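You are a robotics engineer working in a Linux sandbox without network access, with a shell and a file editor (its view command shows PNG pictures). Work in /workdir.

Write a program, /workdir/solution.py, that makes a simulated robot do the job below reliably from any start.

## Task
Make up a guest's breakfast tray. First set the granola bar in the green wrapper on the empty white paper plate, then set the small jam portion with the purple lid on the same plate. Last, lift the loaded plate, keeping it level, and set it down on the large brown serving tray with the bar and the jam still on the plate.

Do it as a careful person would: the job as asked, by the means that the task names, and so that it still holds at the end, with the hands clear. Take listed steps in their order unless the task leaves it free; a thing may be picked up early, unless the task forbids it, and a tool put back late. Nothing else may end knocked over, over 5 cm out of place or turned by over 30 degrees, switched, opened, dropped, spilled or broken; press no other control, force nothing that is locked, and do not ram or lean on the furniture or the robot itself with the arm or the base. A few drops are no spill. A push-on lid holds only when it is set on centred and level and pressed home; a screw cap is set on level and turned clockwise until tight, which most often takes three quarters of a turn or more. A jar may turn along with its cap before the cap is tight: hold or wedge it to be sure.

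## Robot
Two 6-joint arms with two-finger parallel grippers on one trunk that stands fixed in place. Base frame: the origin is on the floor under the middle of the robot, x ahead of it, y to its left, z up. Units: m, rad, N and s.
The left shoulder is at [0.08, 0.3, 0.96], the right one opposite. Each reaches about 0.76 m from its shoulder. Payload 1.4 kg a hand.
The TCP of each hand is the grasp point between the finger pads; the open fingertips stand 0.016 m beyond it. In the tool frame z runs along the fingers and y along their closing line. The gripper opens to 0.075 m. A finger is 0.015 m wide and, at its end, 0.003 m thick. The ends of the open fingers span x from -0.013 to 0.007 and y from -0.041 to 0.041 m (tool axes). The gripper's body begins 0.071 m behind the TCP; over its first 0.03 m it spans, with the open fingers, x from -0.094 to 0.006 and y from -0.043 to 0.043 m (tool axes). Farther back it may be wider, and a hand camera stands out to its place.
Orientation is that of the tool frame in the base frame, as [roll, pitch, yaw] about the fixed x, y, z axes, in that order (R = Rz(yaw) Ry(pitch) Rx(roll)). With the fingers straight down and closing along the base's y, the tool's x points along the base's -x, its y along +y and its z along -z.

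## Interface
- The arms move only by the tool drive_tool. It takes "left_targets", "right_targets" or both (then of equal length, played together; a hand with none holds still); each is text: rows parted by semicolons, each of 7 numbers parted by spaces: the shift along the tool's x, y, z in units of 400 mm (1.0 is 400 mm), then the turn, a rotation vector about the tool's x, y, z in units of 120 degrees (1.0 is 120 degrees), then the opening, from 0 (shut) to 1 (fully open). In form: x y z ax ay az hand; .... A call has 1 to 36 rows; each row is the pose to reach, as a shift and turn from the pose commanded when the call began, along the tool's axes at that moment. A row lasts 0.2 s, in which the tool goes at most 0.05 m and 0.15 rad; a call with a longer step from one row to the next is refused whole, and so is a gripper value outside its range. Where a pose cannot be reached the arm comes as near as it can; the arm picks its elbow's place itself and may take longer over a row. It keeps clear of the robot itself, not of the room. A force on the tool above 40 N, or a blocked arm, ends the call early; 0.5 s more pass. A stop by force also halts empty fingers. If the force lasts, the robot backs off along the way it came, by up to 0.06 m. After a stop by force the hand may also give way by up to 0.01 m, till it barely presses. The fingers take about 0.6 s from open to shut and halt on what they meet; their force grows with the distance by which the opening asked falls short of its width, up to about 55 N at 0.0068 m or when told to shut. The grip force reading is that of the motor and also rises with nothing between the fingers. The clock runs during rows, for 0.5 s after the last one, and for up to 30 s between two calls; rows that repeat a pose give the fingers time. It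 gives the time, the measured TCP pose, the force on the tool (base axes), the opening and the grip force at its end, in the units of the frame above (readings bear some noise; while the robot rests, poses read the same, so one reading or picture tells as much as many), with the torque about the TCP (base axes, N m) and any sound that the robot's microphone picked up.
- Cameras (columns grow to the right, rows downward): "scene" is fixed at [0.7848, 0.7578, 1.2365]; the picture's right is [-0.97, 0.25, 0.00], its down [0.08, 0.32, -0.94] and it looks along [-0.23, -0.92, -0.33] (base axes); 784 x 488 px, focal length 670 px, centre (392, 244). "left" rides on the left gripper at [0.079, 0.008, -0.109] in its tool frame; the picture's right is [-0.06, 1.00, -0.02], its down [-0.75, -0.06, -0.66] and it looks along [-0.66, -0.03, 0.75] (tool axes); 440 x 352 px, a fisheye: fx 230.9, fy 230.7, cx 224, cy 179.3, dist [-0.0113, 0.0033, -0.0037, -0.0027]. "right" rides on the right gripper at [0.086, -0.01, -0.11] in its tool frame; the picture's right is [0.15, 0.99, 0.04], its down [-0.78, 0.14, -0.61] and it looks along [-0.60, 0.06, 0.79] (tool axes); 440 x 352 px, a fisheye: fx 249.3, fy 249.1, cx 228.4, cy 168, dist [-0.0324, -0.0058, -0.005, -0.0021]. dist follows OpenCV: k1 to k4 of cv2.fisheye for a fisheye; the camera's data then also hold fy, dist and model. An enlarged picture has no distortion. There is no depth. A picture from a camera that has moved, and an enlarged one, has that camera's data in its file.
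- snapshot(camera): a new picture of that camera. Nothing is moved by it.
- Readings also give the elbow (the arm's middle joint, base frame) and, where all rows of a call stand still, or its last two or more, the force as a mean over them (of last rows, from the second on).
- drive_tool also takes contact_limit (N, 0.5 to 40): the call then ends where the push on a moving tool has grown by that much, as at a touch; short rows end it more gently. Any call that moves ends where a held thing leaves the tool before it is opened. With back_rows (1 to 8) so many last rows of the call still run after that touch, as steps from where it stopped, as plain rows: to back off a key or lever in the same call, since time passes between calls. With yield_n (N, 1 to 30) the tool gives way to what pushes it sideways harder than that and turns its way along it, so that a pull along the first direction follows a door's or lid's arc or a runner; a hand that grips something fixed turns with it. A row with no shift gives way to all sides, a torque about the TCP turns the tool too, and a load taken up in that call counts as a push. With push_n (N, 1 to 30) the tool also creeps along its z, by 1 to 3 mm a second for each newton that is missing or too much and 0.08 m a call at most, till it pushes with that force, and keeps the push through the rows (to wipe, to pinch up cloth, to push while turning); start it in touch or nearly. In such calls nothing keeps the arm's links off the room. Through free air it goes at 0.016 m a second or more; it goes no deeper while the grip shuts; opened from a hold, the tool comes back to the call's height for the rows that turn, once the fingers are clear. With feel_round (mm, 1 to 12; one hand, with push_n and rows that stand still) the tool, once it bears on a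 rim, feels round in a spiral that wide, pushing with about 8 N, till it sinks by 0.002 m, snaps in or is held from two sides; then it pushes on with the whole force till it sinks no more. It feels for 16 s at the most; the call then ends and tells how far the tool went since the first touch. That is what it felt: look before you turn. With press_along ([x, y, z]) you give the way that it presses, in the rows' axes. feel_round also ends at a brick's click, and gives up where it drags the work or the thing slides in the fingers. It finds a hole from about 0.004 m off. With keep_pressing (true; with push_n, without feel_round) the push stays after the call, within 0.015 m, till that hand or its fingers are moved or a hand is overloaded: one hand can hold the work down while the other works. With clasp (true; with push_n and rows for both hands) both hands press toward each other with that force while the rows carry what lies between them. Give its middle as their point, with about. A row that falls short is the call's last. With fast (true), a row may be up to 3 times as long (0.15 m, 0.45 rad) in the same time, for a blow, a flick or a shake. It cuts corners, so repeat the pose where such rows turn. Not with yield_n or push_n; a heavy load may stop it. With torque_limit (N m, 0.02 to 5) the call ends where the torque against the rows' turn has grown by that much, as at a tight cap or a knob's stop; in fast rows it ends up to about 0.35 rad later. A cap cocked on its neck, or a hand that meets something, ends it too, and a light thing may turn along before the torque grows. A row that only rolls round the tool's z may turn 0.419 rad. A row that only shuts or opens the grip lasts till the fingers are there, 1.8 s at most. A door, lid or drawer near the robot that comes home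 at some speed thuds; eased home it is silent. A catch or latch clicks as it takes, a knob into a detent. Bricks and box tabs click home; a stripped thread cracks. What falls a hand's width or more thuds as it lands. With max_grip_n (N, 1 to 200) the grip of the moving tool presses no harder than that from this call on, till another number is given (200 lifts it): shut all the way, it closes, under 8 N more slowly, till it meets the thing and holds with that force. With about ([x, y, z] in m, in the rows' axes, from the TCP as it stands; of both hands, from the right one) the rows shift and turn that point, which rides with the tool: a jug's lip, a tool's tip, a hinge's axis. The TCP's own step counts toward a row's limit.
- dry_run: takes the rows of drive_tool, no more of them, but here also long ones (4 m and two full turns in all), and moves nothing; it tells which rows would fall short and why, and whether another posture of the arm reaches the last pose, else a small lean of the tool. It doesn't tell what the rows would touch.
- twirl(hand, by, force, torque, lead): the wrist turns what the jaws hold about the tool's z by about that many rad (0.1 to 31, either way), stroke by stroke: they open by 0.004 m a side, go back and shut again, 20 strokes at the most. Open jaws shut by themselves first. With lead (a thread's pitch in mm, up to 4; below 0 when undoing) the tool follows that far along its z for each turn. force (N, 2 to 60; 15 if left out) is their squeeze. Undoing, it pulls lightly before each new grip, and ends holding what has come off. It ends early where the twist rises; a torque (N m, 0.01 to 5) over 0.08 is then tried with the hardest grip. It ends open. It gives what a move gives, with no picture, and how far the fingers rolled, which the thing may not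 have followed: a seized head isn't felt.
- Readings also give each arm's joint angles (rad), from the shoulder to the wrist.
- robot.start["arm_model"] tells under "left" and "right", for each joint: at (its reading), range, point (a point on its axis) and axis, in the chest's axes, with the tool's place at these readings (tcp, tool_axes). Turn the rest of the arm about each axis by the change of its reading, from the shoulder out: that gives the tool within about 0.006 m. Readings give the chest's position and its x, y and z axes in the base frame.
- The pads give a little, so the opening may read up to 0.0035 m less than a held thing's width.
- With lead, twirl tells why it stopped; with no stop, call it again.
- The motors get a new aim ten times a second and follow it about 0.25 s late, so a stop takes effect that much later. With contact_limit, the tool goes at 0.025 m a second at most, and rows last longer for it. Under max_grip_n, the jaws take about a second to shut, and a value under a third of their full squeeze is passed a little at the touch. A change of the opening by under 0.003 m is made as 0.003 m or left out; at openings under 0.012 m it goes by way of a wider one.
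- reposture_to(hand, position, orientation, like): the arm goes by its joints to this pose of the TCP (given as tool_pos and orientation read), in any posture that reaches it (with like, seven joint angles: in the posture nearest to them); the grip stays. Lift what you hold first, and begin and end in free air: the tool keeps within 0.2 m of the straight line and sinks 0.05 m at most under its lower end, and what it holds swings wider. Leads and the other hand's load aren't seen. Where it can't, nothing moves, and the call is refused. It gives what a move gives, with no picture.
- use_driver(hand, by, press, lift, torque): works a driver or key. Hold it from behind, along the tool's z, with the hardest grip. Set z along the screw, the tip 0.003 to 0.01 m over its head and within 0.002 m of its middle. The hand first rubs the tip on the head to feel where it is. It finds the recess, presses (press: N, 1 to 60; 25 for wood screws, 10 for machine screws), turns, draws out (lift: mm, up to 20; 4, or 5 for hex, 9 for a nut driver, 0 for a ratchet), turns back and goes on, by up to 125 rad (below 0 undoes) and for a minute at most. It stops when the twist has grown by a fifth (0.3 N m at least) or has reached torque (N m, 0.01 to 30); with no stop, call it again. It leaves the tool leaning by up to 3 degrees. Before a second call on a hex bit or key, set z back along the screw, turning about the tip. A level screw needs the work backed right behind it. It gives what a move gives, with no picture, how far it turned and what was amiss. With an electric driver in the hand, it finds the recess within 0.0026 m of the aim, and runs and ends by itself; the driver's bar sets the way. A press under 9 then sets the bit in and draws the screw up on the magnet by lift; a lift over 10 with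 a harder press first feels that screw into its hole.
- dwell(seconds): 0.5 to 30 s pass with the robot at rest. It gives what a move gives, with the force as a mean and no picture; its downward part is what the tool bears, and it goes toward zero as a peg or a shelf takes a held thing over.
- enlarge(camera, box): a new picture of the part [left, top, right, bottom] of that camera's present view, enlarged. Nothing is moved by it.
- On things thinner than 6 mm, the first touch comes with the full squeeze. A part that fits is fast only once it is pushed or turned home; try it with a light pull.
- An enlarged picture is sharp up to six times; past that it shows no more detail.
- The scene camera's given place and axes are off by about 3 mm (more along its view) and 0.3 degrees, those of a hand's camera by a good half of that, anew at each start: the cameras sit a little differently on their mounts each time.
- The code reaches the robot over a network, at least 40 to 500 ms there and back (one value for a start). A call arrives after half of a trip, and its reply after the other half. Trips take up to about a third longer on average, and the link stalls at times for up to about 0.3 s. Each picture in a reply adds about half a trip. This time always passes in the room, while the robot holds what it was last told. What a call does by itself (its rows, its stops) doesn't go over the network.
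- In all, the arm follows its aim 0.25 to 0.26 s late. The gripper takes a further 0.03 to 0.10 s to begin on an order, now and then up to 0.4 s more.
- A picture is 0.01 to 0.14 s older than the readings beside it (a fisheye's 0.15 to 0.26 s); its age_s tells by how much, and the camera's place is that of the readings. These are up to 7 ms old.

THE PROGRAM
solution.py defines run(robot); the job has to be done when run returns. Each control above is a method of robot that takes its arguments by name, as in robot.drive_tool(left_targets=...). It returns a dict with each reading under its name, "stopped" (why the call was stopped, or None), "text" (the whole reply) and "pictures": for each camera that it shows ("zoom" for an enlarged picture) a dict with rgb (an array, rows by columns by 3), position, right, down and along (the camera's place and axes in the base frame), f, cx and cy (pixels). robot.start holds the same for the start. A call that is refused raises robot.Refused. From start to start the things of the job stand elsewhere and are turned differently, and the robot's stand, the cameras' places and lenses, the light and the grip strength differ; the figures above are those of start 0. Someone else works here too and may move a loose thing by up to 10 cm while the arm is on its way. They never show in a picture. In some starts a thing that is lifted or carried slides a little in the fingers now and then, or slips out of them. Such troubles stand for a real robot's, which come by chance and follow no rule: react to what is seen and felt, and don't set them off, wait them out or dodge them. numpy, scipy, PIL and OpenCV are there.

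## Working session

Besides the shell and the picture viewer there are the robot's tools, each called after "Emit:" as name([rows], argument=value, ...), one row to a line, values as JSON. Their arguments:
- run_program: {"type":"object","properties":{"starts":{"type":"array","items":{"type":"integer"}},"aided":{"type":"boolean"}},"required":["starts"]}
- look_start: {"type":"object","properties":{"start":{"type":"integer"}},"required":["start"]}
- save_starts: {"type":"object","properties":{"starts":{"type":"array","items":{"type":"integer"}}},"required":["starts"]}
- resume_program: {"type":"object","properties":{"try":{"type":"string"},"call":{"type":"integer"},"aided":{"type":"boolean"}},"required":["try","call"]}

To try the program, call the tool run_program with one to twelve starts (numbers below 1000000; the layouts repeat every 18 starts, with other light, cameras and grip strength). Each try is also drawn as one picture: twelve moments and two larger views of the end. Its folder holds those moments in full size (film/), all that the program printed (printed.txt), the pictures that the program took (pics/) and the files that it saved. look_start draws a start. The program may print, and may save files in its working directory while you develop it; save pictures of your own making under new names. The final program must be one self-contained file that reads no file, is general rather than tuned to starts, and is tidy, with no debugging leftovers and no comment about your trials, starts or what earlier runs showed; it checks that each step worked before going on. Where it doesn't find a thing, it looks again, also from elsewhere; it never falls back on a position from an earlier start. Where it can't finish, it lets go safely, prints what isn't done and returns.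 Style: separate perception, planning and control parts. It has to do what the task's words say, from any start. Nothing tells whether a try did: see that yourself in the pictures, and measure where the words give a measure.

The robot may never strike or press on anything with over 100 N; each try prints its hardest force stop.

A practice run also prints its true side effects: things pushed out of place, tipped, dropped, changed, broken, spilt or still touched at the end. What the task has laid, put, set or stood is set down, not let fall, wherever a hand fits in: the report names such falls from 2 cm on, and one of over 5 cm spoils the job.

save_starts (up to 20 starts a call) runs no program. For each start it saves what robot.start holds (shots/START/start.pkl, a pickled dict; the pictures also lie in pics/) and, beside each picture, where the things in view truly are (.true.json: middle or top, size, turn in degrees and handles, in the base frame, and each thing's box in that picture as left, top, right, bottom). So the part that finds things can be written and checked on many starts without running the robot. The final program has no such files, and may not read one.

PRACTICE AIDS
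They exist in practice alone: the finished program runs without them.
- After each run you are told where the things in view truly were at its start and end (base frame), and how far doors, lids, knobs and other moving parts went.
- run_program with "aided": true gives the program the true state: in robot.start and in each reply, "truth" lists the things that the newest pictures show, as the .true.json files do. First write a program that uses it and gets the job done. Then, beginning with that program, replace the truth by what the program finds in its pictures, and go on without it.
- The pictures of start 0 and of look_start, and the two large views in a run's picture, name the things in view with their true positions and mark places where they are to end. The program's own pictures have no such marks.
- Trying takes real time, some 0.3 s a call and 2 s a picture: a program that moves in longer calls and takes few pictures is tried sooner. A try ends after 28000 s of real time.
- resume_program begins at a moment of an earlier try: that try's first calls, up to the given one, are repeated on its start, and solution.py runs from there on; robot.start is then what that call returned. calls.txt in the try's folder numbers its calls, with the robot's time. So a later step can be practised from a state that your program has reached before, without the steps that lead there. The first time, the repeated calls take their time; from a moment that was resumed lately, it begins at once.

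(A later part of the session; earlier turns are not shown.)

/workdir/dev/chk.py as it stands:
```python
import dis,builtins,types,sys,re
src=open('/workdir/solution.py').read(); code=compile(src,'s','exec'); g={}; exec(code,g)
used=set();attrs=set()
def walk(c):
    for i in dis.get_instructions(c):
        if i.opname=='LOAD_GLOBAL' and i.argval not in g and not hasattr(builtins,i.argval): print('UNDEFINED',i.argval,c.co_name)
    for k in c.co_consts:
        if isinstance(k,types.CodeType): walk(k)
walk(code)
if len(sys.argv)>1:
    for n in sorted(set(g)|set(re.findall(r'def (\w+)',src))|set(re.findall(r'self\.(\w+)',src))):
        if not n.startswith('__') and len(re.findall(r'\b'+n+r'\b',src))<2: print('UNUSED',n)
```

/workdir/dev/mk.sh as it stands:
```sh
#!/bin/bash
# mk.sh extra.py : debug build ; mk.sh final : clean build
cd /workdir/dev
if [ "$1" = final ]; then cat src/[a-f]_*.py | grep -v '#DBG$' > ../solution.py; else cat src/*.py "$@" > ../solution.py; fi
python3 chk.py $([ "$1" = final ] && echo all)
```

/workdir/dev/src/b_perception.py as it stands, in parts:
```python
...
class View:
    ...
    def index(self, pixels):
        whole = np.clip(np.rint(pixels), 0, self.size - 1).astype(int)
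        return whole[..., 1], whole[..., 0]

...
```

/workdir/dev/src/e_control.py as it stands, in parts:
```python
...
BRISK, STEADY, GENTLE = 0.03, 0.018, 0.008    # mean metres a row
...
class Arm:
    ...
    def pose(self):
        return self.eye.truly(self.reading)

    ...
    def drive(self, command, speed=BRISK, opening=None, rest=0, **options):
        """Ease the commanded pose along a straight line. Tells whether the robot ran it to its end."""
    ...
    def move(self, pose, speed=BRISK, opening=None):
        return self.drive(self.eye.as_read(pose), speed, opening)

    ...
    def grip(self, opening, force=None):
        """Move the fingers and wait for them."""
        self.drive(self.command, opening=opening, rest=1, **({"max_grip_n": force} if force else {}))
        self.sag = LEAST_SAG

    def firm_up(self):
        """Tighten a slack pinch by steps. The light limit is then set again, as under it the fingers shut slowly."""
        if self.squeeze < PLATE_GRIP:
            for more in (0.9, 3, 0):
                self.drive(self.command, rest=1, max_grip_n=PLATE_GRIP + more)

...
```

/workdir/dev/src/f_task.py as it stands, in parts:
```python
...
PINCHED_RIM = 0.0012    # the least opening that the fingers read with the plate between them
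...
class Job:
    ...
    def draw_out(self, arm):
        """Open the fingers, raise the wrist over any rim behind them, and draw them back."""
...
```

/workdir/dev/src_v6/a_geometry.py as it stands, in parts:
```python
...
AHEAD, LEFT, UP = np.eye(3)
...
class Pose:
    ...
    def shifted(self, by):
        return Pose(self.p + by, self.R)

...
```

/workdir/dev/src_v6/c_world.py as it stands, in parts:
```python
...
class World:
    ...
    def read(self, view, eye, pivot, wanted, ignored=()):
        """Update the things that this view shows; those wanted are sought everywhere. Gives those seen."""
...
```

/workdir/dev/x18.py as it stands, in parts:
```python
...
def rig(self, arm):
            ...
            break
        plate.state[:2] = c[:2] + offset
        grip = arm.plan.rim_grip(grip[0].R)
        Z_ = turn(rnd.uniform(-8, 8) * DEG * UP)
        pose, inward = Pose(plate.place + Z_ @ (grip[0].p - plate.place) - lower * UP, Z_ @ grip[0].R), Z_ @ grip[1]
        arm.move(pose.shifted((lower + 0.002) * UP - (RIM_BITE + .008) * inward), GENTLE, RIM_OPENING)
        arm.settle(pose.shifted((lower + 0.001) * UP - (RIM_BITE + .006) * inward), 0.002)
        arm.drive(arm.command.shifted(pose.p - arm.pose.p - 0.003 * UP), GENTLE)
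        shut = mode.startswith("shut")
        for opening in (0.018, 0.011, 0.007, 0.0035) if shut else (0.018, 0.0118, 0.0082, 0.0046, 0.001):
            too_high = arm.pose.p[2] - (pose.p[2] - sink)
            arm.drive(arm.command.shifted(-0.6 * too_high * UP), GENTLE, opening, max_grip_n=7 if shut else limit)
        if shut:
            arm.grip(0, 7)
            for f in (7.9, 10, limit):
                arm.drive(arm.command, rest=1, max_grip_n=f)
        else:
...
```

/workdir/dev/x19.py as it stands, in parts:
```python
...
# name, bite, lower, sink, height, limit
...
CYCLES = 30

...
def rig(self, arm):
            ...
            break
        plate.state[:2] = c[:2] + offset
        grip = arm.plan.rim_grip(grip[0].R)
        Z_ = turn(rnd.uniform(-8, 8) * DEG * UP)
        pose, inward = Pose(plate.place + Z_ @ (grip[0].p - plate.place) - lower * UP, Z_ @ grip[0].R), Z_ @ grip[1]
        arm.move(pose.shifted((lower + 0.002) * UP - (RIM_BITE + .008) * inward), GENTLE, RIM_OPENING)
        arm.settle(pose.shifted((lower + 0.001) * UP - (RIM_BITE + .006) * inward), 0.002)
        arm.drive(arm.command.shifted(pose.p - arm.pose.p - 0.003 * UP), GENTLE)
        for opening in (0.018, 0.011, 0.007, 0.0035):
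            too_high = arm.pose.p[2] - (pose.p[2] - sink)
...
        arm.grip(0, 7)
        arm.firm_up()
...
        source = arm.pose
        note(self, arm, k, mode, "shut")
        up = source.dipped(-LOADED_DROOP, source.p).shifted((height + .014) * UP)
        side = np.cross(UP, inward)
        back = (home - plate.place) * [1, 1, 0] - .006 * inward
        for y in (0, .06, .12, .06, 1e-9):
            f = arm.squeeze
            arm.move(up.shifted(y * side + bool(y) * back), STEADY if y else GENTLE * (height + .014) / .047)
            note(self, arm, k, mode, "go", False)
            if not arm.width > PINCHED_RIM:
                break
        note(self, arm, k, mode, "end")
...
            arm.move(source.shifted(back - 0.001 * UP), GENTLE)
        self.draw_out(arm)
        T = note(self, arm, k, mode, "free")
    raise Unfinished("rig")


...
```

View /workdir/runs/088_start28/film.png

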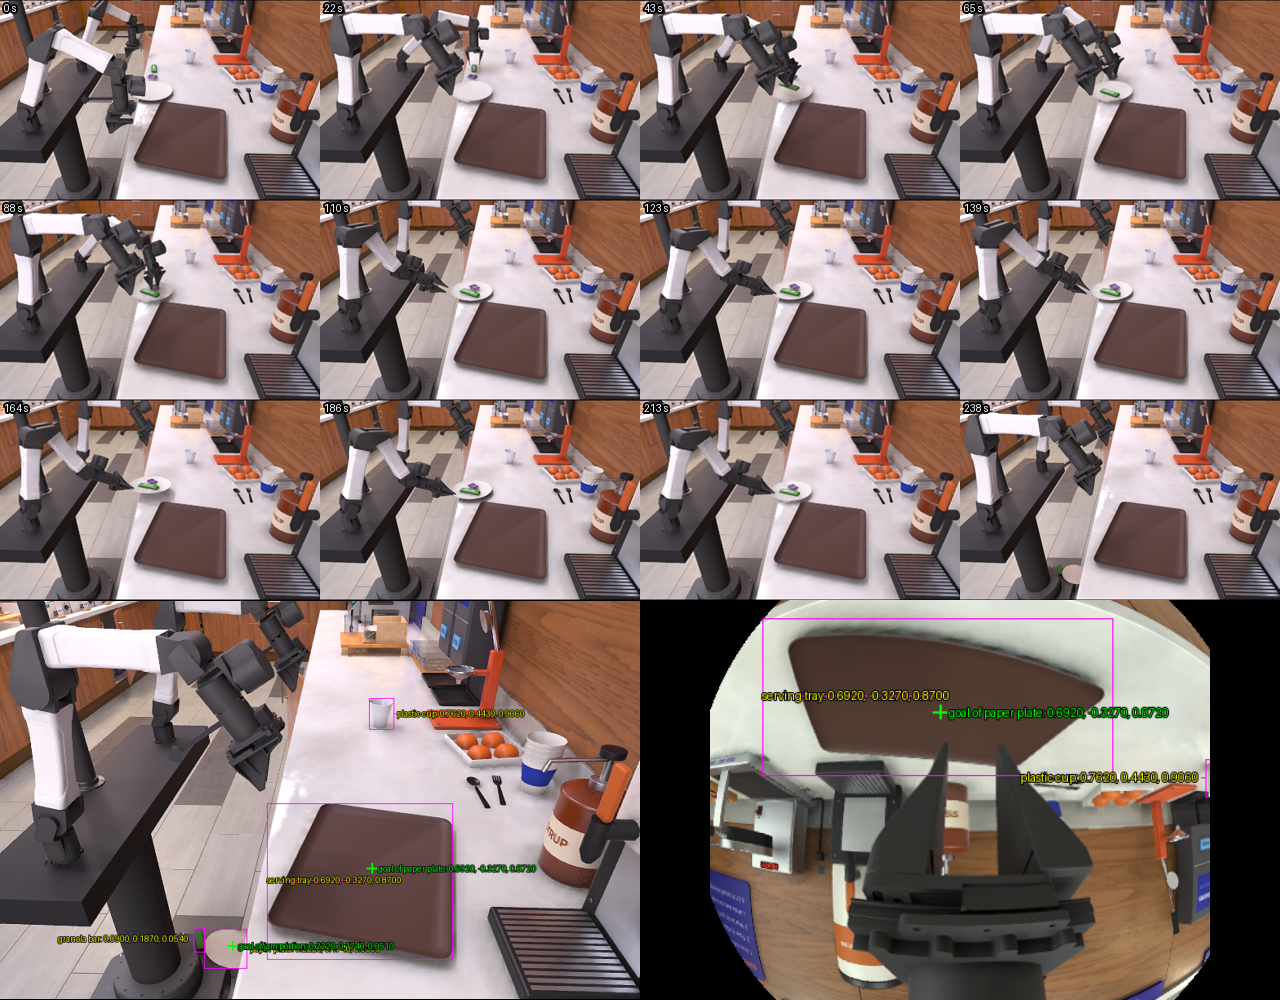

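```bash
cd /workdir/dev && python3 - <<'E'
s=open('x18.py').read()
a=s.index('MODES = '); b=s.index('\n',a)
s=s[:a]+'MODES = [("b20f4", .020, 0, .005, .033, 4), ("b27f4", .027, .002, .006, .033, 4), ("b27f2.5", .027, .002, .006, .033, 2.5)]'+s[b:]
a=s.index('        shut = mode'); b=s.index('        source = arm.pose')
s=s[:a]+'''        for opening in (0.018, 0.011, 0.007, 0.0035):
            too_high = arm.pose.p[2] - (pose.p[2] - sink)
            arm.drive(arm.command.shifted(-0.6 * too_high * UP), GENTLE, opening, max_grip_n=7)
        arm.grip(0, 7)
        arm.firm_up()
        arm.drive(arm.command, rest=1, max_grip_n=limit)
'''+s[b:]
s=s.replace('''        arm.move(source.shifted(back - 0.001 * UP), GENTLE)
        self.draw_out(arm)
''','''        if arm.width > PINCHED_RIM:
            arm.move(source.shifted(back - 0.001 * UP), GENTLE)
        self.draw_out(arm)
''')
open('x19.py','w').write(s)
E
./mk.sh x19.py && python3 -c "import sys; sys.path.insert(0,'..'); import solution; print('ok')"
```

```text
ok
```

Emit:
run_program(starts=[307,310,216,123,128,129,130,137,140,149,38,40], aided=true)

```text
start 307: the program ran to its end; ended at 961 s after 705 calls; force stops 0; side effects: top jam tipped; bar tipped; picture: runs/089_start307/film.png
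truly, at the start (base frame, m): granola bar middle [0.531, 0.408, 0.871], turned -58.0 degrees; paper plate middle [0.603, 0.091, 0.872], turned 1.0 degrees; jam portion middle [0.61, 0.313, 0.87], turned 151.0 degrees; serving tray middle [0.745, -0.249, 0.872], turned -97.0 degrees
truly, at the end (base frame, m): granola bar middle [0.58, 0.1, 0.877], turned 148.0 degrees; paper plate middle [0.599, 0.088, 0.872], turned -16.0 degrees; jam portion middle [0.624, 0.132, 0.876], turned 79.0 degrees; serving tray middle [0.745, -0.249, 0.872], turned -97.0 degrees
truly, parts that move: crockery cupboard door turns from 0 (shut) to 100 (open) degrees: 0 at the start, 0 to 0 on the way, 0 at the end
Stopped: rig.
Not done, or not seen to be: the plate on the tray.

start 310: the program ran to its end; ended at 930 s after 714 calls; force stops 0; side effects: bar tipped; picture: runs/089_start310/film.png
truly, at the start (base frame, m): granola bar middle [0.668, 0.303, 0.878], turned -13.0 degrees; paper plate middle [0.589, 0.036, 0.878], turned -13.0 degrees; jam portion middle [0.661, 0.185, 0.877], turned -47.0 degrees; serving tray middle [0.734, -0.331, 0.879], turned 79.0 degrees; upper cutlery drawer middle [0.713, -0.497, 0.66], slid to 0.0 (shut 0.0, open 0.42); crockery cupboard door middle [0.558, 0.23, 0.486], turned to 0.0 degrees (shut 0.0, open 100.0)
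truly, at the end (base frame, m): granola bar middle [0.624, 0.062, 0.89], turned -143.0 degrees; paper plate middle [0.584, 0.034, 0.878], turned -1.0 degrees; jam portion middle [0.594, 0.084, 0.883], turned -53.0 degrees; serving tray middle [0.734, -0.331, 0.879], turned 79.0 degrees; plastic cup middle [0.834, 0.386, 0.913], turned 88.0 degrees
truly, parts that move: upper cutlery drawer slides from 0 (shut) to 420 (open) mm: 0 at the start, 0 to 0 on the way, 0 at the end; crockery cupboard door turns from 0 (shut) to 100 (open) degrees: 0 at the start, 0 to 0 on the way, 0 at the end
Stopped: rig.
Not done, or not seen to be: the plate on the tray.

start 216: the program ran to its end; ended at 284 s after 150 calls; force stops 0; side effects: top jam tipped; picture: runs/089_start216/film.png
truly, at the start (base frame, m): granola bar middle [0.638, 0.21, 0.872], turned -77.0 degrees; paper plate middle [0.537, 0.028, 0.873], turned -17.0 degrees; jam portion middle [0.503, 0.225, 0.871], turned -74.0 degrees; serving tray middle [0.705, -0.324, 0.873], turned -102.0 degrees; plastic cup middle [0.748, 0.445, 0.911], turned 29.0 degrees; upper cutlery drawer middle [0.679, -0.481, 0.654], slid to 0.0 (shut 0.0, open 0.42); crockery cupboard door middle [0.487, 0.238, 0.48], turned to 0.0 degrees (shut 0.0, open 100.0)
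truly, at the end (base frame, m): granola bar middle [0.599, 0.211, 0.872], turned 62.0 degrees; paper plate middle [0.542, 0.009, 0.873], turned -30.0 degrees; jam portion middle [0.55, -0.019, 0.887], turned 132.0 degrees; serving tray middle [0.705, -0.324, 0.873], turned -102.0 degrees; plastic cup middle [0.748, 0.445, 0.911], turned 29.0 degrees
truly, parts that move: upper cutlery drawer slides from 0 (shut) to 420 (open) mm: 0 at the start, 0 to 0 on the way, 0 at the end; crockery cupboard door turns from 0 (shut) to 100 (open) degrees: 0 at the start, 0 to 0 on the way, 0 at the end
Stopped: rig.
Not done, or not seen to be: the plate on the tray.

start 123: the program ran to its end; ended at 274 s after 184 calls; force stops 0; side effects: none; picture: runs/089_start123/film.png
truly, at the start (base frame, m): granola bar middle [0.624, 0.203, 0.878], turned -142.0 degrees; paper plate middle [0.621, 0.02, 0.878], turned 12.0 degrees; jam portion middle [0.724, 0.186, 0.876], turned 83.0 degrees; serving tray middle [0.729, -0.314, 0.879], turned -81.0 degrees; upper cutlery drawer middle [0.666, -0.495, 0.66], slid to 0.0498 (shut 0.0, open 0.42); plastic fork tray middle [0.755, -0.357, 0.636], turned -93.0 degrees
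truly, at the end (base frame, m): granola bar middle [0.631, 0.025, 0.887], turned -167.0 degrees; paper plate middle [0.627, -0.019, 0.878], turned -4.0 degrees; jam portion middle [0.667, 0.213, 0.876], turned -168.0 degrees; serving tray middle [0.729, -0.314, 0.879], turned -81.0 degrees
truly, parts that move: upper cutlery drawer slides from 0 (shut) to 420 (open) mm: 49.8 at the start, 49.8 to 49.8 on the way, 49.8 at the end; crockery cupboard door turns from 0 (shut) to 100 (open) degrees: 0 at the start, 0 to 0 on the way, 0 at the end
Stopped: rig.
Not done, or not seen to be: the plate on the tray.

start 128: the program ran to its end; ended at 981 s after 714 calls; force stops 0; side effects: top jam tipped; bar tipped; picture: runs/089_start128/film.png
truly, at the start (base frame, m): granola bar middle [0.642, 0.194, 0.868], turned 125.0 degrees; paper plate middle [0.635, -0.051, 0.869], turned 11.0 degrees; jam portion middle [0.672, 0.099, 0.867], turned -32.0 degrees; serving tray middle [0.739, -0.441, 0.869], turned -92.0 degrees
truly, at the end (base frame, m): granola bar middle [0.628, -0.016, 0.884], turned 33.0 degrees; paper plate middle [0.629, -0.048, 0.869], turned 39.0 degrees; jam portion middle [0.651, -0.03, 0.873], turned -57.0 degrees; serving tray middle [0.739, -0.441, 0.869], turned -92.0 degrees
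truly, parts that move: crockery cupboard door turns from 0 (shut) to 100 (open) degrees: 0 at the start, 0 to 0 on the way, 0 at the end
Stopped: rig.
Not done, or not seen to be: the plate on the tray.

start 129: the program ran to its end; ended at 327 s after 200 calls; force stops 0; side effects: top jam tipped; bar tipped; picture: runs/089_start129/film.png
truly, at the start (base frame, m): granola bar middle [0.631, 0.41, 0.877], turned 173.0 degrees; paper plate middle [0.595, 0.055, 0.878], turned 12.0 degrees; jam portion middle [0.621, 0.313, 0.877], turned -135.0 degrees; serving tray middle [0.638, -0.36, 0.878], turned 94.0 degrees; upper cutlery drawer middle [0.72, -0.456, 0.659], slid to 0.0 (shut 0.0, open 0.42)
truly, at the end (base frame, m): granola bar middle [0.57, 0.042, 0.883], turned 175.0 degrees; paper plate middle [0.592, 0.045, 0.878], turned 1.0 degrees; jam portion middle [0.818, 0.247, 0.877], turned 68.0 degrees; serving tray middle [0.638, -0.36, 0.878], turned 94.0 degrees
truly, parts that move: upper cutlery drawer slides from 0 (shut) to 420 (open) mm: 0 at the start, 0 to 0 on the way, 0 at the end; crockery cupboard door turns from 0 (shut) to 100 (open) degrees: 16.4 at the start, 16.4 to 16.4 on the way, 16.4 at the end
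Stopped: rig.
Not done, or not seen to be: the plate on the tray.

start 130: the program ran to its end; ended at 425 s after 266 calls; force stops 0; side effects: bar tipped; picture: runs/089_start130/film.png
truly, at the start (base frame, m): granola bar middle [0.668, 0.303, 0.878], turned -13.0 degrees; paper plate middle [0.589, 0.036, 0.878], turned -13.0 degrees; jam portion middle [0.661, 0.185, 0.877], turned -47.0 degrees; serving tray middle [0.734, -0.331, 0.879], turned 79.0 degrees; upper cutlery drawer middle [0.713, -0.497, 0.66], slid to 0.0 (shut 0.0, open 0.42); crockery cupboard door middle [0.558, 0.23, 0.486], turned to 0.0 degrees (shut 0.0, open 100.0); plastic cup middle [0.834, 0.386, 0.913], turned 88.0 degrees
truly, at the end (base frame, m): granola bar middle [0.751, 0.079, 0.878], turned 149.0 degrees; paper plate middle [0.589, 0.012, 0.878], turned -33.0 degrees; jam portion middle [0.837, 0.225, 0.877], turned 7.0 degrees; serving tray middle [0.734, -0.331, 0.879], turned 79.0 degrees; plastic cup middle [0.834, 0.386, 0.913], turned 88.0 degrees
truly, parts that move: upper cutlery drawer slides from 0 (shut) to 420 (open) mm: 0 at the start, 0 to 0 on the way, 0 at the end; crockery cupboard door turns from 0 (shut) to 100 (open) degrees: 0 at the start, 0 to 0 on the way, 0 at the end
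Stopped: rig.
Not done, or not seen to be: the plate on the tray.

start 137: the program ran to its end; ended at 780 s after 519 calls; force stops 0; side effects: none; picture: runs/089_start137/film.png
truly, at the start (base frame, m): granola bar middle [0.653, 0.269, 0.883], turned 35.0 degrees; paper plate middle [0.597, -0.031, 0.883], turned 172.0 degrees; jam portion middle [0.581, 0.127, 0.881], turned -84.0 degrees; serving tray middle [0.699, -0.378, 0.884], turned -79.0 degrees; upper cutlery drawer middle [0.698, -0.538, 0.665], slid to 0.0 (shut 0.0, open 0.42); crockery cupboard door middle [0.562, 0.192, 0.49], turned to 0.0 degrees (shut 0.0, open 100.0)
truly, at the end (base frame, m): granola bar middle [0.671, -0.011, 0.897], turned 7.0 degrees; paper plate middle [0.591, -0.033, 0.883], turned -173.0 degrees; jam portion middle [0.645, 0.034, 0.894], turned -38.0 degrees; serving tray middle [0.699, -0.378, 0.884], turned -79.0 degrees; plastic cup middle [0.892, 0.356, 0.92], turned 71.0 degrees
truly, parts that move: upper cutlery drawer slides from 0 (shut) to 420 (open) mm: 0 at the start, 0 to 0 on the way, 0 at the end; crockery cupboard door turns from 0 (shut) to 100 (open) degrees: 0 at the start, 0 to 0 on the way, 0 at the end
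Stopped: rig.
Not done, or not seen to be: the plate on the tray.

start 140: the program ran to its end; ended at 422 s after 283 calls; force stops 0; side effects: bar tipped; picture: runs/089_start140/film.png
truly, at the start (base frame, m): granola bar middle [0.6, 0.286, 0.876], turned -178.0 degrees; paper plate middle [0.583, -0.004, 0.876], turned -106.0 degrees; jam portion middle [0.568, 0.206, 0.874], turned -121.0 degrees; serving tray middle [0.725, -0.353, 0.877], turned -104.0 degrees; upper cutlery drawer middle [0.671, -0.489, 0.658], slid to 0.0 (shut 0.0, open 0.42); crockery cupboard door middle [0.545, 0.243, 0.483], turned to 0.0 degrees (shut 0.0, open 100.0)
truly, at the end (base frame, m): granola bar middle [0.676, 0.037, 0.892], turned 159.0 degrees; paper plate middle [0.577, -0.004, 0.876], turned -88.0 degrees; jam portion middle [0.548, -0.019, 0.88], turned -71.0 degrees; serving tray middle [0.725, -0.353, 0.877], turned -104.0 degrees; plastic cup middle [0.833, 0.486, 0.915], turned 37.0 degrees
truly, parts that move: upper cutlery drawer slides from 0 (shut) to 420 (open) mm: 0 at the start, 0 to 0 on the way, 0 at the end; crockery cupboard door turns from 0 (shut) to 100 (open) degrees: 0 at the start, 0 to 0 on the way, 0 at the end
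Stopped: rig.
Not done, or not seen to be: the plate on the tray.

start 149: the program ran to its end; ended at 1013 s after 737 calls; force stops 0; side effects: bar tipped; picture: runs/089_start149/film.png
truly, at the start (base frame, m): granola bar middle [0.661, 0.325, 0.866], turned 39.0 degrees; paper plate middle [0.596, -0.014, 0.866], turned -13.0 degrees; jam portion middle [0.75, 0.144, 0.865], turned 117.0 degrees; serving tray middle [0.635, -0.419, 0.867], turned 12.0 degrees
truly, at the end (base frame, m): granola bar middle [0.591, 0.005, 0.871], turned -145.0 degrees; paper plate middle [0.594, -0.014, 0.866], turned -9.0 degrees; jam portion middle [0.599, 0.054, 0.875], turned 125.0 degrees; serving tray middle [0.635, -0.419, 0.867], turned 12.0 degrees; plastic cup middle [0.882, 0.336, 0.902], turned 52.0 degrees
truly, parts that move: crockery cupboard door turns from 0 (shut) to 100 (open) degrees: 16.6 at the start, 16.6 to 16.6 on the way, 16.6 at the end
Stopped: rig.
Not done, or not seen to be: the plate on the tray.

start 38: the program ran to its end; ended at 362 s after 206 calls; force stops 0; side effects: top jam tipped; bar on the floor; picture: runs/089_start38/film.png
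truly, at the start (base frame, m): granola bar middle [0.642, 0.194, 0.868], turned 125.0 degrees; paper plate middle [0.635, -0.051, 0.869], turned 11.0 degrees; jam portion middle [0.672, 0.099, 0.867], turned -32.0 degrees; serving tray middle [0.739, -0.441, 0.869], turned -92.0 degrees
truly, at the end (base frame, m): granola bar middle [0.423, 0.157, 0.003], turned -80.0 degrees; paper plate middle [0.641, -0.067, 0.869], turned 5.0 degrees; jam portion middle [0.649, -0.052, 0.882], turned 65.0 degrees; serving tray middle [0.739, -0.441, 0.869], turned -92.0 degrees
truly, parts that move: crockery cupboard door turns from 0 (shut) to 100 (open) degrees: 0 at the start, 0 to 0 on the way, 0 at the end
Stopped: rig.
Not done, or not seen to be: the plate on the tray.

start 40: the program ran to its end; ended at 614 s after 404 calls; force stops 0; side effects: none; picture: runs/089_start40/film.png
truly, at the start (base frame, m): granola bar middle [0.668, 0.303, 0.878], turned -13.0 degrees; paper plate middle [0.589, 0.036, 0.878], turned -13.0 degrees; jam portion middle [0.661, 0.185, 0.877], turned -47.0 degrees; serving tray middle [0.734, -0.331, 0.879], turned 79.0 degrees; upper cutlery drawer middle [0.713, -0.497, 0.66], slid to 0.0 (shut 0.0, open 0.42); crockery cupboard door middle [0.558, 0.23, 0.486], turned to 0.0 degrees (shut 0.0, open 100.0); plastic cup middle [0.834, 0.386, 0.913], turned 88.0 degrees
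truly, at the end (base frame, m): granola bar middle [0.607, 0.065, 0.885], turned 25.0 degrees; paper plate middle [0.599, 0.038, 0.878], turned -4.0 degrees; jam portion middle [1.057, 0.848, 0.885], turned -1.0 degrees; serving tray middle [0.734, -0.331, 0.879], turned 79.0 degrees; plastic cup middle [0.834, 0.386, 0.913], turned 88.0 degrees
truly, parts that move: upper cutlery drawer slides from 0 (shut) to 420 (open) mm: 0 at the start, 0 to 0 on the way, 0 at the end; crockery cupboard door turns from 0 (shut) to 100 (open) degrees: 0 at the start, 0 to 0 on the way, 0 at the end
Stopped: rig.
Not done, or not seen to be: the plate on the tray.
```

```bash
cd /workdir/dev; cp final_v2.py ../solution.py; python3 an14.py ../runs/089_* | cut -c1-160
```

```text
123 4 b20f4 d100>100 t3>16 hop 4/194X/4X 2.3/8 2.3/8 5.5/2 5.3/2 2.1/8 2.1/8
128 5 b27f4 d93>99 t1>1 hop 3/29BJ/1 2.2/9 2.2/9 2.2/8 2.2/9 2.2/8 2.2/8
128 15 b27f2.5 d95>93 t1>10 hop 2/4/25J 2.2/6 4.4/3 4.4/3 4.4/3 4.4/3 4.4/4
128 16 b20f4 d101>101 t1>13 hop 3/21/7 2.2/6 2.2/6 4.4/2 4.8/2 3.0/6 3.0/7
129 1 b27f4 d99>103 t1>9 hop 3/67/1 2.1/6 2.1/6 5.5/2 2.6/12 2.9/6 2.6/6
129 4 b27f4 d92>96 t1>2 hop 0/257BJX/4X 2.1/6 2.3/6 2.1/22 1.8/23 1.8/23 1.8/23
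130 5 b27f4 d95>100 t1>3 hop 1/19J/1 3.5/6 3.5/6 2.7/20 2.7/20 2.7/20 2.7/20
130 7 b20f4 d102>106 t0>3 hop 0/270BJX/1X 3.2/5 3.5/7 2.4/26 2.4/26 2.2/26 2.2/26
137 1 b20f4 d107>104 t4>13 hop 23/3/9 2.2/6 3.7/5 3.7/5 4.0/6 3.7/6 3.7/6
137 5 b27f2.5 d102>100 t2>13 hop 7/2/21 3.0/6 5.3/3 5.5/4 5.5/4 5.3/3 5.3/2
137 6 b27f2.5 d101>104 t1>4 hop 2/60/3 3.2/6 3.2/6 2.7/22 2.7/22 2.7/22 2.7/21
137 20 b27f4 d99>96 t2>12 hop 4/2/21 2.2/5 5.3/5 5.3/6 5.3/5 5.3/5 5.3/5
140 2 b27f2.5 d105>105 t1>5 hop 17B/4/1 3.2/7 3.4/7 2.9/5 2.9/5 2.9/5 3.2/5
140 3 b27f4 d103>108 t3>3 hop 14/56/1 2.5/7 2.5/7 2.5/7 6.1/2 1.7/35 1.7/35
140 9 b27f4 d100>98 t0>12 hop 1/2/41X 3.4/7 6.3/3 6.5/5 6.5/4 6.5/4 6.5/4
149 17 b20f4 d102>100 t1>12 hop 1/27/1 2.1/6 2.4/8 2.4/8 4.2/3 2.8/8 2.8/9
149 18 b27f2.5 d97>97 t2>3 hop 10/42BJ/4 2.1/6 2.1/7 2.1/8 2.1/7 2.1/7 2.1/7
149 21 b20f4 d99>100 t0>11 hop 1/41J/2 2.1/7 2.1/6 4.9/3 4.9/2 2.4/9 2.4/9
216 2 b27f4 d99>104 t1>3 hop 1/187JX/4X 3.0/5 3.2/6 1.8/28 1.8/27 1.8/28 1.8/27
307 4 b27f4 d95>103 t3>6 hop 9/31J/2 2.3/8 2.3/8 2.3/8 2.3/8 2.3/6 2.6/6
307 7 b20f4 d102>103 t1>14 hop 1/22/10 2.0/6 2.3/7 5.5/2 5.2/1 2.9/6 2.9/6
307 17 b27f4 d94>95 t3>4 hop 7/75BJ/4 2.3/6 5.5/3 5.5/4 5.5/3 2.3/7 2.3/8
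307 21 b20f4 d104>104 t2>6 hop 3/11J/7 2.3/6 1.4/46 2.3/7 2.3/6 2.3/6 2.3/6
307 26 b27f2.5 d110>108 t4>12 hop 33/12/2 2.3/6 2.3/5 2.6/6 2.6/5 2.3/4 2.3/4
310 11 b20f4 d99>149 t3>0 hop 6/21J/0 2.2/7 2.2/7 0.0/5
310 17 b27f2.5 d89>91 t0>1 hop 2/37J/1 2.2/6 2.0/6 2.2/7 2.2/6 2.2/6 2.2/6
310 18 b20f4 d98>100 t2>1 hop 7/26BJ/1 2.2/5 2.5/6 1.7/22 1.7/22 1.7/22 1.7/22
310 21 b27f4 d93>93 t1>11 hop 2/2/10J 2.2/8 5.6/3 5.6/4 5.6/3 5.6/3 5.6/3
310 25 b27f4 d90>96 t2>3 hop 6/29J/5 2.2/8 2.2/7 6.7/3 6.7/3 1.7/26 1.7/25
38 0 b27f4 d97>98 t2>4 hop 9/50B/2 3.0/6 2.6/8 2.6/8 2.6/7 2.6/8 2.6/8
38 4 b27f4 d96>99 t1>3 hop 1/71/1 3.3/6 3.3/7 2.0/57 2.6/7 2.6/8 2.3/6
38 5 b27f2.5 d99>101 t1>5 hop 3/295BJX/2X 3.0/7 3.0/7 6.6/2 6.6/2 3.0/7 3.0/7
40 6 b27f2.5 d96>97 t2>4 hop 3/28BJ/27 2.2/6 5.2/2 5.2/4 5.2/3 2.2/6 2.2/6
40 14 b27f2.5 d96>104 t3>6 hop 0/887BJX/4X 2.2/5 2.3/6 1.8/22 1.6/21 1.6/21 1.6/21
b20f4 cycles 65 events 28 d [ 95. 101. 107.] shut tilt [1. 3. 4.] end tilt [ 5. 11. 13. 16.] n>=9: 17
    shut hops [8, 10, 11, 12, 23] flips []
    carry hops [10, 13, 16, 18, 20, 21, 21, 25, 27, 40, 193, 270] flips ['X', 'BJX', 'J', 'J', 'J', 'BJ']
    down hops [9, 10] flips ['X', 'X']
b27f2.5 cycles 64 events 16 d [ 90.  95. 102.] shut tilt [1. 3. 4.] end tilt [ 3.   4.   9.7 13. ] n>=9: 8
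    shut hops [8, 10, 10, 11, 16, 33] flips ['B']
    carry hops [9, 11, 18, 28, 36, 42, 59, 295, 886] flips ['BJ', 'J', 'BJX', 'BJ', 'BJX']
    down hops [8, 20, 25, 27] flips ['J', 'X', 'X']
b27f4 cycles 64 events 27 d [ 90.  95. 100.] shut tilt [2. 3. 3.] end tilt [ 3.  5.  7. 12.] n>=9: 6
    shut hops [8, 8, 9, 9, 9, 9, 10, 10, 13, 13, 15, 16] flips []
    carry hops [13, 18, 29, 29, 31, 50, 55, 67, 70, 75, 186, 257] flips ['BJ', 'BJX', 'J', 'JX', 'J', 'BJ', 'J', 'B']
    down hops [10, 12, 20, 41] flips ['X', 'X', 'X', 'J']
```

```bash
cd /workdir/dev; python3 an14.py -a ../runs/088_* | grep shut12 | python3 -c "
import sys,re,numpy as np
for l in sys.stdin:
    W=np.array([[float(a),float(b)] for a,b in re.findall(r' (\d+\.\d)/(\d+)',l)])
    m=re.search(r'd(\d+)>(\d+) t(\d+)>(\d+) hop \S+?/(\d+)',l)
    if m and (np.ptp(W[:,0])>.15 or np.ptp(W[:,1])>2.5 or int(m[2])-int(m[1])>3 or int(m[5])>4 or int(m[4])>6): print(l,end='')
"
```

```text
123 2 shut12 d98>98 t1>3 hop 2/1/0 3.0/8 3.0/8 2.3/10 2.3/10 2.3/10 2.3/10
123 3 shut12 d96>98 t0>3 hop 1/5/1 3.2/8 3.2/8 3.0/10 3.0/10 2.8/9 2.8/9
128 9 shut12 d102>102 t3>5 hop 5/1/2 1.9/9 2.2/9 2.2/9 2.2/9 2.2/9 2.2/10
128 12 shut12 d102>102 t3>5 hop 1/0/1 2.2/10 1.9/10 2.2/9 2.2/10 2.2/10 2.2/10
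128 20 shut12 d102>102 t1>10 hop 2/2/1 1.9/10 1.9/10 2.2/11 2.2/12 2.2/11 2.2/11
128 21 shut12 d101>103 t0>5 hop 1/1/1 1.9/10 1.9/10 1.9/10 1.9/10 2.2/11 2.2/10
128 26 shut12 d101>104 t1>13 hop 2/3/1 1.9/10 1.9/9 2.2/11 3.0/8 2.6/9 1.9/10
128 29 shut12 d100>99 t3>3 hop 8/1/2 2.2/9 1.9/9 1.9/10 1.9/9 1.9/10 1.9/9
129 9 shut12 d100>104 t2>7 hop 7/1/1 2.1/9 2.1/9 2.1/8 2.1/9 2.1/10 2.1/9
129 12 shut12 d100>100 t3>7 hop 2/1/1 2.9/9 2.9/9 2.9/9 2.9/8 2.9/9 2.9/9
130 2 shut12 d101>99 t2>4 hop 2/1/1 2.2/8 2.2/8 2.2/8 2.4/8 2.4/8 2.4/8
130 6 shut12 d99>103 t2>6 hop 3/1/1 2.2/8 2.2/8 2.2/9 2.2/9 2.2/9 2.2/9
130 9 shut12 d101>101 t1>5 hop 0/1/1 2.7/8 2.7/8 2.7/8 2.7/8 2.4/8 2.4/9
130 14 shut12 d100>99 t1>4 hop 1/1/1 3.2/8 3.2/8 3.0/10 3.0/9 3.0/10 3.0/10
137 18 shut12 d104>104 t1>1 hop 7/1/1 2.0/9 2.2/8 2.0/9 2.0/9 2.0/8 2.0/9
140 7 shut12 d107>108 t1>3 hop 1/1/0 2.9/10 2.9/10 2.9/10 2.9/11 2.5/9 2.5/9
149 2 shut12 d102>102 t0>5 hop 2/2/1 3.2/9 3.2/10 3.2/9 3.2/9 2.8/8 2.8/8
149 6 shut12 d97>99 t0>2 hop 1/31J/1 2.1/9 1.8/13 1.8/14 1.8/14 1.8/15 1.8/14
216 1 shut12 d102>103 t1>6 hop 1/2/1 2.1/9 2.1/9 2.6/8 2.4/8 2.4/8 2.4/8
216 3 shut12 d104>103 t1>3 hop 3/1/0 1.9/9 1.9/9 1.9/9 1.9/9 2.1/9 2.1/9
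216 10 shut12 d104>105 t1>6 hop 3/32J/1 2.1/9 2.1/9 3.0/7 2.6/8 2.6/8 2.6/8
216 14 shut12 d106>106 t3>9 hop 1/3/2 2.2/9 2.2/9 2.2/9 2.2/10 2.4/10 2.4/10
216 17 shut12 d106>104 t2>4 hop 4/2/1 1.9/9 1.9/10 2.1/9 2.1/9 2.1/9 2.1/9
28 3 shut12 d103>115 t1>0 hop 3/22/147BX 2.1/8 2.1/9 0.0/40
307 1 shut12 d104>105 t1>7 hop 3/3/1 2.0/8 2.0/9 2.0/8 2.0/8 2.0/8 2.3/9
307 5 shut12 d101>103 t0>2 hop 2/6/1 3.2/8 3.2/8 4.6/7 3.2/9 3.2/8 3.2/8
307 10 shut12 d101>105 t1>7 hop 3/3/1 2.0/10 2.0/10 2.0/10 2.3/10 2.3/10 2.3/11
307 12 shut12 d101>100 t1>4 hop 4/1/1 3.2/8 3.2/8 3.2/8 3.2/9 3.2/9 2.9/9
307 20 shut12 d102>103 t0>2 hop 1/3/0 3.2/9 3.2/9 4.6/6 3.2/8 3.2/8 3.2/8
307 22 shut12 d101>102 t2>6 hop 16/2/0 2.9/8 2.9/8 3.2/7 2.9/9 2.9/10 2.9/10
310 13 shut12 d101>102 t0>10 hop 0/2/4 2.0/9 2.2/9 2.2/8 2.2/9 2.2/9 2.5/12
310 19 shut12 d99>98 t2>3 hop 2/1/1 2.2/8 2.0/10 2.0/10 2.0/10 2.0/10 2.0/10
310 28 shut12 d100>100 t0>10 hop 1/10/10 2.2/9 2.2/9 4.2/9 4.2/9 3.1/9 3.1/9
40 4 shut12 d101>105 t3>11 hop 7/3/0 2.2/8 2.2/8 3.4/6 2.2/9 2.0/10 2.0/9
40 9 shut12 d101>101 t0>6 hop 1/2/1 2.0/9 2.0/9 2.2/9 2.2/10 2.2/9 2.2/9
40 20 shut12 d101>101 t0>8 hop 1/3/1 2.2/8 2.2/8 2.5/8 2.5/7 2.2/10 2.2/9
40 27 shut12 d99>103 t1>7 hop 9/2/1 2.2/8 2.3/10 2.3/10 2.3/10 2.3/10 2.3/10
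```

```bash
cd /workdir/dev && python3 - <<'E'
s=open('x19.py').read()
a=s.index('MODES = '); b=s.index('\n',a)
s=s[:a]+'MODES = [("lim12", .020, 0, .005, .033, (7.9, 10, 12)), ("lim15", .020, 0, .005, .033, (7.9, 10, 12, 15)), ("lim12high", .020, 0, .005, .043, (7.9, 10, 12))]'+s[b:]
s=s.replace('''        arm.firm_up()
        arm.drive(arm.command, rest=1, max_grip_n=limit)
''','''        for f in limit:
            arm.drive(arm.command, rest=1, max_grip_n=f)
''').replace('("lim12high", .020, 0, .005, .043, (7.9, 10, 12))','("lim10", .020, 0, .005, .033, (7.9, 10))').replace('CYCLES = 30','CYCLES = 36')
open('x20.py','w').write(s)
E
grep -n "MODES =" x20.py; ./mk.sh x20.py && python3 -c "import sys; sys.path.insert(0,'..'); import solution; print('ok')"
```

```text
5:MODES = [("lim12", .020, 0, .005, .033, (7.9, 10, 12)), ("lim15", .020, 0, .005, .033, (7.9, 10, 12, 15)), ("lim10", .020, 0, .005, .033, (7.9, 10))]
ok
```

Emit:
run_program(starts=[307,310,216,123,128,129,130,137,140,149,38,40], aided=true)

```text
start 307: the simulator could not run this start; take another

start 310: the program ran to its end; ended at 1164 s after 921 calls; force stops 0; side effects: none; picture: runs/090_start310/film.png
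truly, at the start (base frame, m): granola bar middle [0.668, 0.303, 0.878], turned -13.0 degrees; paper plate middle [0.589, 0.036, 0.878], turned -13.0 degrees; jam portion middle [0.661, 0.185, 0.877], turned -47.0 degrees; serving tray middle [0.734, -0.331, 0.879], turned 79.0 degrees; upper cutlery drawer middle [0.713, -0.497, 0.66], slid to 0.0 (shut 0.0, open 0.42); crockery cupboard door middle [0.558, 0.23, 0.486], turned to 0.0 degrees (shut 0.0, open 100.0)
truly, at the end (base frame, m): granola bar middle [0.588, 0.056, 0.883], turned -2.0 degrees; paper plate middle [0.582, 0.035, 0.878], turned -27.0 degrees; jam portion middle [0.621, 0.091, 0.887], turned -95.0 degrees; serving tray middle [0.734, -0.331, 0.879], turned 79.0 degrees; plastic cup middle [0.834, 0.386, 0.913], turned 88.0 degrees
truly, parts that move: upper cutlery drawer slides from 0 (shut) to 420 (open) mm: 0 at the start, 0 to 0 on the way, 0 at the end; crockery cupboard door turns from 0 (shut) to 100 (open) degrees: 0 at the start, 0 to 0 on the way, 0 at the end
Stopped: rig.
Not done, or not seen to be: the plate on the tray.

start 216: the program ran to its end; ended at 1602 s after 906 calls; force stops 0; side effects: none; picture: runs/090_start216/film.png
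truly, at the start (base frame, m): granola bar middle [0.638, 0.21, 0.872], turned -77.0 degrees; paper plate middle [0.537, 0.028, 0.873], turned -17.0 degrees; jam portion middle [0.503, 0.225, 0.871], turned -74.0 degrees; serving tray middle [0.705, -0.324, 0.873], turned -102.0 degrees; plastic cup middle [0.748, 0.445, 0.911], turned 29.0 degrees; upper cutlery drawer middle [0.679, -0.481, 0.654], slid to 0.0 (shut 0.0, open 0.42); crockery cupboard door middle [0.487, 0.238, 0.48], turned to 0.0 degrees (shut 0.0, open 100.0)
truly, at the end (base frame, m): granola bar middle [0.553, 0.015, 0.878], turned -27.0 degrees; paper plate middle [0.535, 0.031, 0.873], turned -14.0 degrees; jam portion middle [0.615, 0.043, 0.882], turned -174.0 degrees; serving tray middle [0.705, -0.324, 0.873], turned -102.0 degrees; plastic cup middle [0.748, 0.445, 0.911], turned 29.0 degrees
truly, parts that move: upper cutlery drawer slides from 0 (shut) to 420 (open) mm: 0 at the start, 0 to 0 on the way, 0 at the end; crockery cupboard door turns from 0 (shut) to 100 (open) degrees: 0 at the start, 0 to 0 on the way, 0 at the end
Stopped: rig.
Not done, or not seen to be: the plate on the tray.

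start 123: the program ran to its end; ended at 1381 s after 948 calls; force stops 0; side effects: none; picture: runs/090_start123/film.png
truly, at the start (base frame, m): granola bar middle [0.624, 0.203, 0.878], turned -142.0 degrees; paper plate middle [0.621, 0.02, 0.878], turned 12.0 degrees; jam portion middle [0.724, 0.186, 0.876], turned 83.0 degrees; serving tray middle [0.729, -0.314, 0.879], turned -81.0 degrees; upper cutlery drawer middle [0.666, -0.495, 0.66], slid to 0.0498 (shut 0.0, open 0.42); plastic fork tray middle [0.755, -0.357, 0.636], turned -93.0 degrees
truly, at the end (base frame, m): granola bar middle [0.627, 0.038, 0.883], turned -162.0 degrees; paper plate middle [0.614, 0.023, 0.878], turned 21.0 degrees; jam portion middle [0.648, 0.079, 0.886], turned 108.0 degrees; serving tray middle [0.729, -0.314, 0.879], turned -81.0 degrees
truly, parts that move: upper cutlery drawer slides from 0 (shut) to 420 (open) mm: 49.8 at the start, 49.8 to 49.8 on the way, 49.8 at the end; crockery cupboard door turns from 0 (shut) to 100 (open) degrees: 0 at the start, 0 to 0 on the way, 0 at the end
Stopped: rig.
Not done, or not seen to be: the plate on the tray.

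start 128: the program ran to its end; ended at 1238 s after 929 calls; force stops 0; side effects: bar tipped; picture: runs/090_start128/film.png
truly, at the start (base frame, m): granola bar middle [0.642, 0.194, 0.868], turned 125.0 degrees; paper plate middle [0.635, -0.051, 0.869], turned 11.0 degrees; jam portion middle [0.672, 0.099, 0.867], turned -32.0 degrees; serving tray middle [0.739, -0.441, 0.869], turned -92.0 degrees
truly, at the end (base frame, m): granola bar middle [0.692, -0.07, 0.89], turned 143.0 degrees; paper plate middle [0.636, -0.052, 0.869], turned 0.0 degrees; jam portion middle [0.685, -0.019, 0.874], turned -38.0 degrees; serving tray middle [0.739, -0.441, 0.869], turned -92.0 degrees
truly, parts that move: crockery cupboard door turns from 0 (shut) to 100 (open) degrees: 0 at the start, 0 to 0 on the way, 0 at the end
Stopped: rig.
Not done, or not seen to be: the plate on the tray.

start 129: the program ran to its end; ended at 1564 s after 1024 calls; force stops 0; side effects: top jam tipped; picture: runs/090_start129/film.png
truly, at the start (base frame, m): granola bar middle [0.631, 0.41, 0.877], turned 173.0 degrees; paper plate middle [0.595, 0.055, 0.878], turned 12.0 degrees; jam portion middle [0.621, 0.313, 0.877], turned -135.0 degrees; serving tray middle [0.638, -0.36, 0.878], turned 94.0 degrees; upper cutlery drawer middle [0.72, -0.456, 0.659], slid to 0.0 (shut 0.0, open 0.42)
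truly, at the end (base frame, m): granola bar middle [0.611, 0.056, 0.883], turned 165.0 degrees; paper plate middle [0.593, 0.043, 0.878], turned -7.0 degrees; jam portion middle [0.623, 0.089, 0.882], turned 72.0 degrees; serving tray middle [0.638, -0.36, 0.878], turned 94.0 degrees
truly, parts that move: upper cutlery drawer slides from 0 (shut) to 420 (open) mm: 0 at the start, 0 to 0 on the way, 0 at the end; crockery cupboard door turns from 0 (shut) to 100 (open) degrees: 16.4 at the start, 16.4 to 16.4 on the way, 16.4 at the end
Stopped: rig.
Not done, or not seen to be: the plate on the tray.

start 130: the program ran to its end; ended at 1429 s after 970 calls; force stops 0; side effects: none; picture: runs/090_start130/film.png
truly, at the start (base frame, m): granola bar middle [0.668, 0.303, 0.878], turned -13.0 degrees; paper plate middle [0.589, 0.036, 0.878], turned -13.0 degrees; jam portion middle [0.661, 0.185, 0.877], turned -47.0 degrees; serving tray middle [0.734, -0.331, 0.879], turned 79.0 degrees; upper cutlery drawer middle [0.713, -0.497, 0.66], slid to 0.0 (shut 0.0, open 0.42); crockery cupboard door middle [0.558, 0.23, 0.486], turned to 0.0 degrees (shut 0.0, open 100.0); plastic cup middle [0.834, 0.386, 0.913], turned 88.0 degrees
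truly, at the end (base frame, m): granola bar middle [0.585, 0.042, 0.883], turned -12.0 degrees; paper plate middle [0.583, 0.03, 0.878], turned -28.0 degrees; jam portion middle [0.615, 0.072, 0.883], turned -102.0 degrees; serving tray middle [0.734, -0.331, 0.879], turned 79.0 degrees; plastic cup middle [0.834, 0.386, 0.913], turned 88.0 degrees
truly, parts that move: upper cutlery drawer slides from 0 (shut) to 420 (open) mm: 0 at the start, 0 to 0 on the way, 0 at the end; crockery cupboard door turns from 0 (shut) to 100 (open) degrees: 0 at the start, 0 to 0 on the way, 0 at the end
Stopped: rig.
Not done, or not seen to be: the plate on the tray.

start 137: the program ran to its end; ended at 1321 s after 909 calls; force stops 0; side effects: none; picture: runs/090_start137/film.png
truly, at the start (base frame, m): granola bar middle [0.653, 0.269, 0.883], turned 35.0 degrees; paper plate middle [0.597, -0.031, 0.883], turned 172.0 degrees; jam portion middle [0.581, 0.127, 0.881], turned -84.0 degrees; serving tray middle [0.699, -0.378, 0.884], turned -79.0 degrees; upper cutlery drawer middle [0.698, -0.538, 0.665], slid to 0.0 (shut 0.0, open 0.42); crockery cupboard door middle [0.562, 0.192, 0.49], turned to 0.0 degrees (shut 0.0, open 100.0)
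truly, at the end (base frame, m): granola bar middle [0.605, -0.051, 0.888], turned -40.0 degrees; paper plate middle [0.597, -0.032, 0.883], turned 161.0 degrees; jam portion middle [0.657, -0.036, 0.887], turned 170.0 degrees; serving tray middle [0.699, -0.378, 0.884], turned -79.0 degrees; plastic cup middle [0.892, 0.356, 0.92], turned 71.0 degrees
truly, parts that move: upper cutlery drawer slides from 0 (shut) to 420 (open) mm: 0 at the start, 0 to 0 on the way, 0 at the end; crockery cupboard door turns from 0 (shut) to 100 (open) degrees: 0 at the start, 0 to 0 on the way, 0 at the end
Stopped: rig.
Not done, or not seen to be: the plate on the tray.

start 140: the program ran to its end; ended at 1300 s after 903 calls; force stops 0; side effects: bar tipped; picture: runs/090_start140/film.png
truly, at the start (base frame, m): granola bar middle [0.6, 0.286, 0.876], turned -178.0 degrees; paper plate middle [0.583, -0.004, 0.876], turned -106.0 degrees; jam portion middle [0.568, 0.206, 0.874], turned -121.0 degrees; serving tray middle [0.725, -0.353, 0.877], turned -104.0 degrees; upper cutlery drawer middle [0.671, -0.489, 0.658], slid to 0.0 (shut 0.0, open 0.42); crockery cupboard door middle [0.545, 0.243, 0.483], turned to 0.0 degrees (shut 0.0, open 100.0)
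truly, at the end (base frame, m): granola bar middle [0.616, 0.016, 0.891], turned 143.0 degrees; paper plate middle [0.585, -0.01, 0.876], turned -124.0 degrees; jam portion middle [0.564, 0.005, 0.88], turned -101.0 degrees; serving tray middle [0.725, -0.353, 0.877], turned -104.0 degrees; plastic cup middle [0.833, 0.486, 0.915], turned 37.0 degrees
truly, parts that move: upper cutlery drawer slides from 0 (shut) to 420 (open) mm: 0 at the start, 0 to 0 on the way, 0 at the end; crockery cupboard door turns from 0 (shut) to 100 (open) degrees: 0 at the start, 0 to 0 on the way, 0 at the end
Stopped: rig.
Not done, or not seen to be: the plate on the tray.

start 149: the program ran to its end; ended at 1264 s after 951 calls; force stops 0; side effects: none; picture: runs/090_start149/film.png
truly, at the start (base frame, m): granola bar middle [0.661, 0.325, 0.866], turned 39.0 degrees; paper plate middle [0.596, -0.014, 0.866], turned -13.0 degrees; jam portion middle [0.75, 0.144, 0.865], turned 117.0 degrees; serving tray middle [0.635, -0.419, 0.867], turned 12.0 degrees
truly, at the end (base frame, m): granola bar middle [0.619, 0.012, 0.871], turned -54.0 degrees; paper plate middle [0.588, -0.011, 0.866], turned -27.0 degrees; jam portion middle [0.586, -0.021, 0.871], turned 83.0 degrees; serving tray middle [0.635, -0.419, 0.867], turned 12.0 degrees; plastic cup middle [0.882, 0.336, 0.902], turned 52.0 degrees
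truly, parts that move: crockery cupboard door turns from 0 (shut) to 100 (open) degrees: 16.6 at the start, 16.6 to 16.6 on the way, 16.6 at the end
Stopped: rig.
Not done, or not seen to be: the plate on the tray.

start 38: the program ran to its end; ended at 1475 s after 906 calls; force stops 0; side effects: none; picture: runs/090_start38/film.png
truly, at the start (base frame, m): granola bar middle [0.642, 0.194, 0.868], turned 125.0 degrees; paper plate middle [0.635, -0.051, 0.869], turned 11.0 degrees; jam portion middle [0.672, 0.099, 0.867], turned -32.0 degrees; serving tray middle [0.739, -0.441, 0.869], turned -92.0 degrees
truly, at the end (base frame, m): granola bar middle [0.694, -0.036, 0.88], turned 77.0 degrees; paper plate middle [0.631, -0.044, 0.869], turned -24.0 degrees; jam portion middle [0.638, -0.055, 0.873], turned -89.0 degrees; serving tray middle [0.739, -0.441, 0.869], turned -92.0 degrees
truly, parts that move: crockery cupboard door turns from 0 (shut) to 100 (open) degrees: 0 at the start, 0 to 0 on the way, 0 at the end
Stopped: rig.
Not done, or not seen to be: the plate on the tray.

start 40: the program ran to its end; ended at 1328 s after 910 calls; force stops 0; side effects: none; picture: runs/090_start40/film.png
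truly, at the start (base frame, m): granola bar middle [0.668, 0.303, 0.878], turned -13.0 degrees; paper plate middle [0.589, 0.036, 0.878], turned -13.0 degrees; jam portion middle [0.661, 0.185, 0.877], turned -47.0 degrees; serving tray middle [0.734, -0.331, 0.879], turned 79.0 degrees; upper cutlery drawer middle [0.713, -0.497, 0.66], slid to 0.0 (shut 0.0, open 0.42); crockery cupboard door middle [0.558, 0.23, 0.486], turned to 0.0 degrees (shut 0.0, open 100.0); plastic cup middle [0.834, 0.386, 0.913], turned 88.0 degrees
truly, at the end (base frame, m): granola bar middle [0.59, 0.033, 0.883], turned -20.0 degrees; paper plate middle [0.583, 0.036, 0.878], turned -28.0 degrees; jam portion middle [0.626, 0.062, 0.882], turned -120.0 degrees; serving tray middle [0.734, -0.331, 0.879], turned 79.0 degrees; plastic cup middle [0.834, 0.386, 0.913], turned 88.0 degrees
truly, parts that move: upper cutlery drawer slides from 0 (shut) to 420 (open) mm: 0 at the start, 0 to 0 on the way, 0 at the end; crockery cupboard door turns from 0 (shut) to 100 (open) degrees: 0 at the start, 0 to 0 on the way, 0 at the end
Stopped: rig.
Not done, or not seen to be: the plate on the tray.
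```

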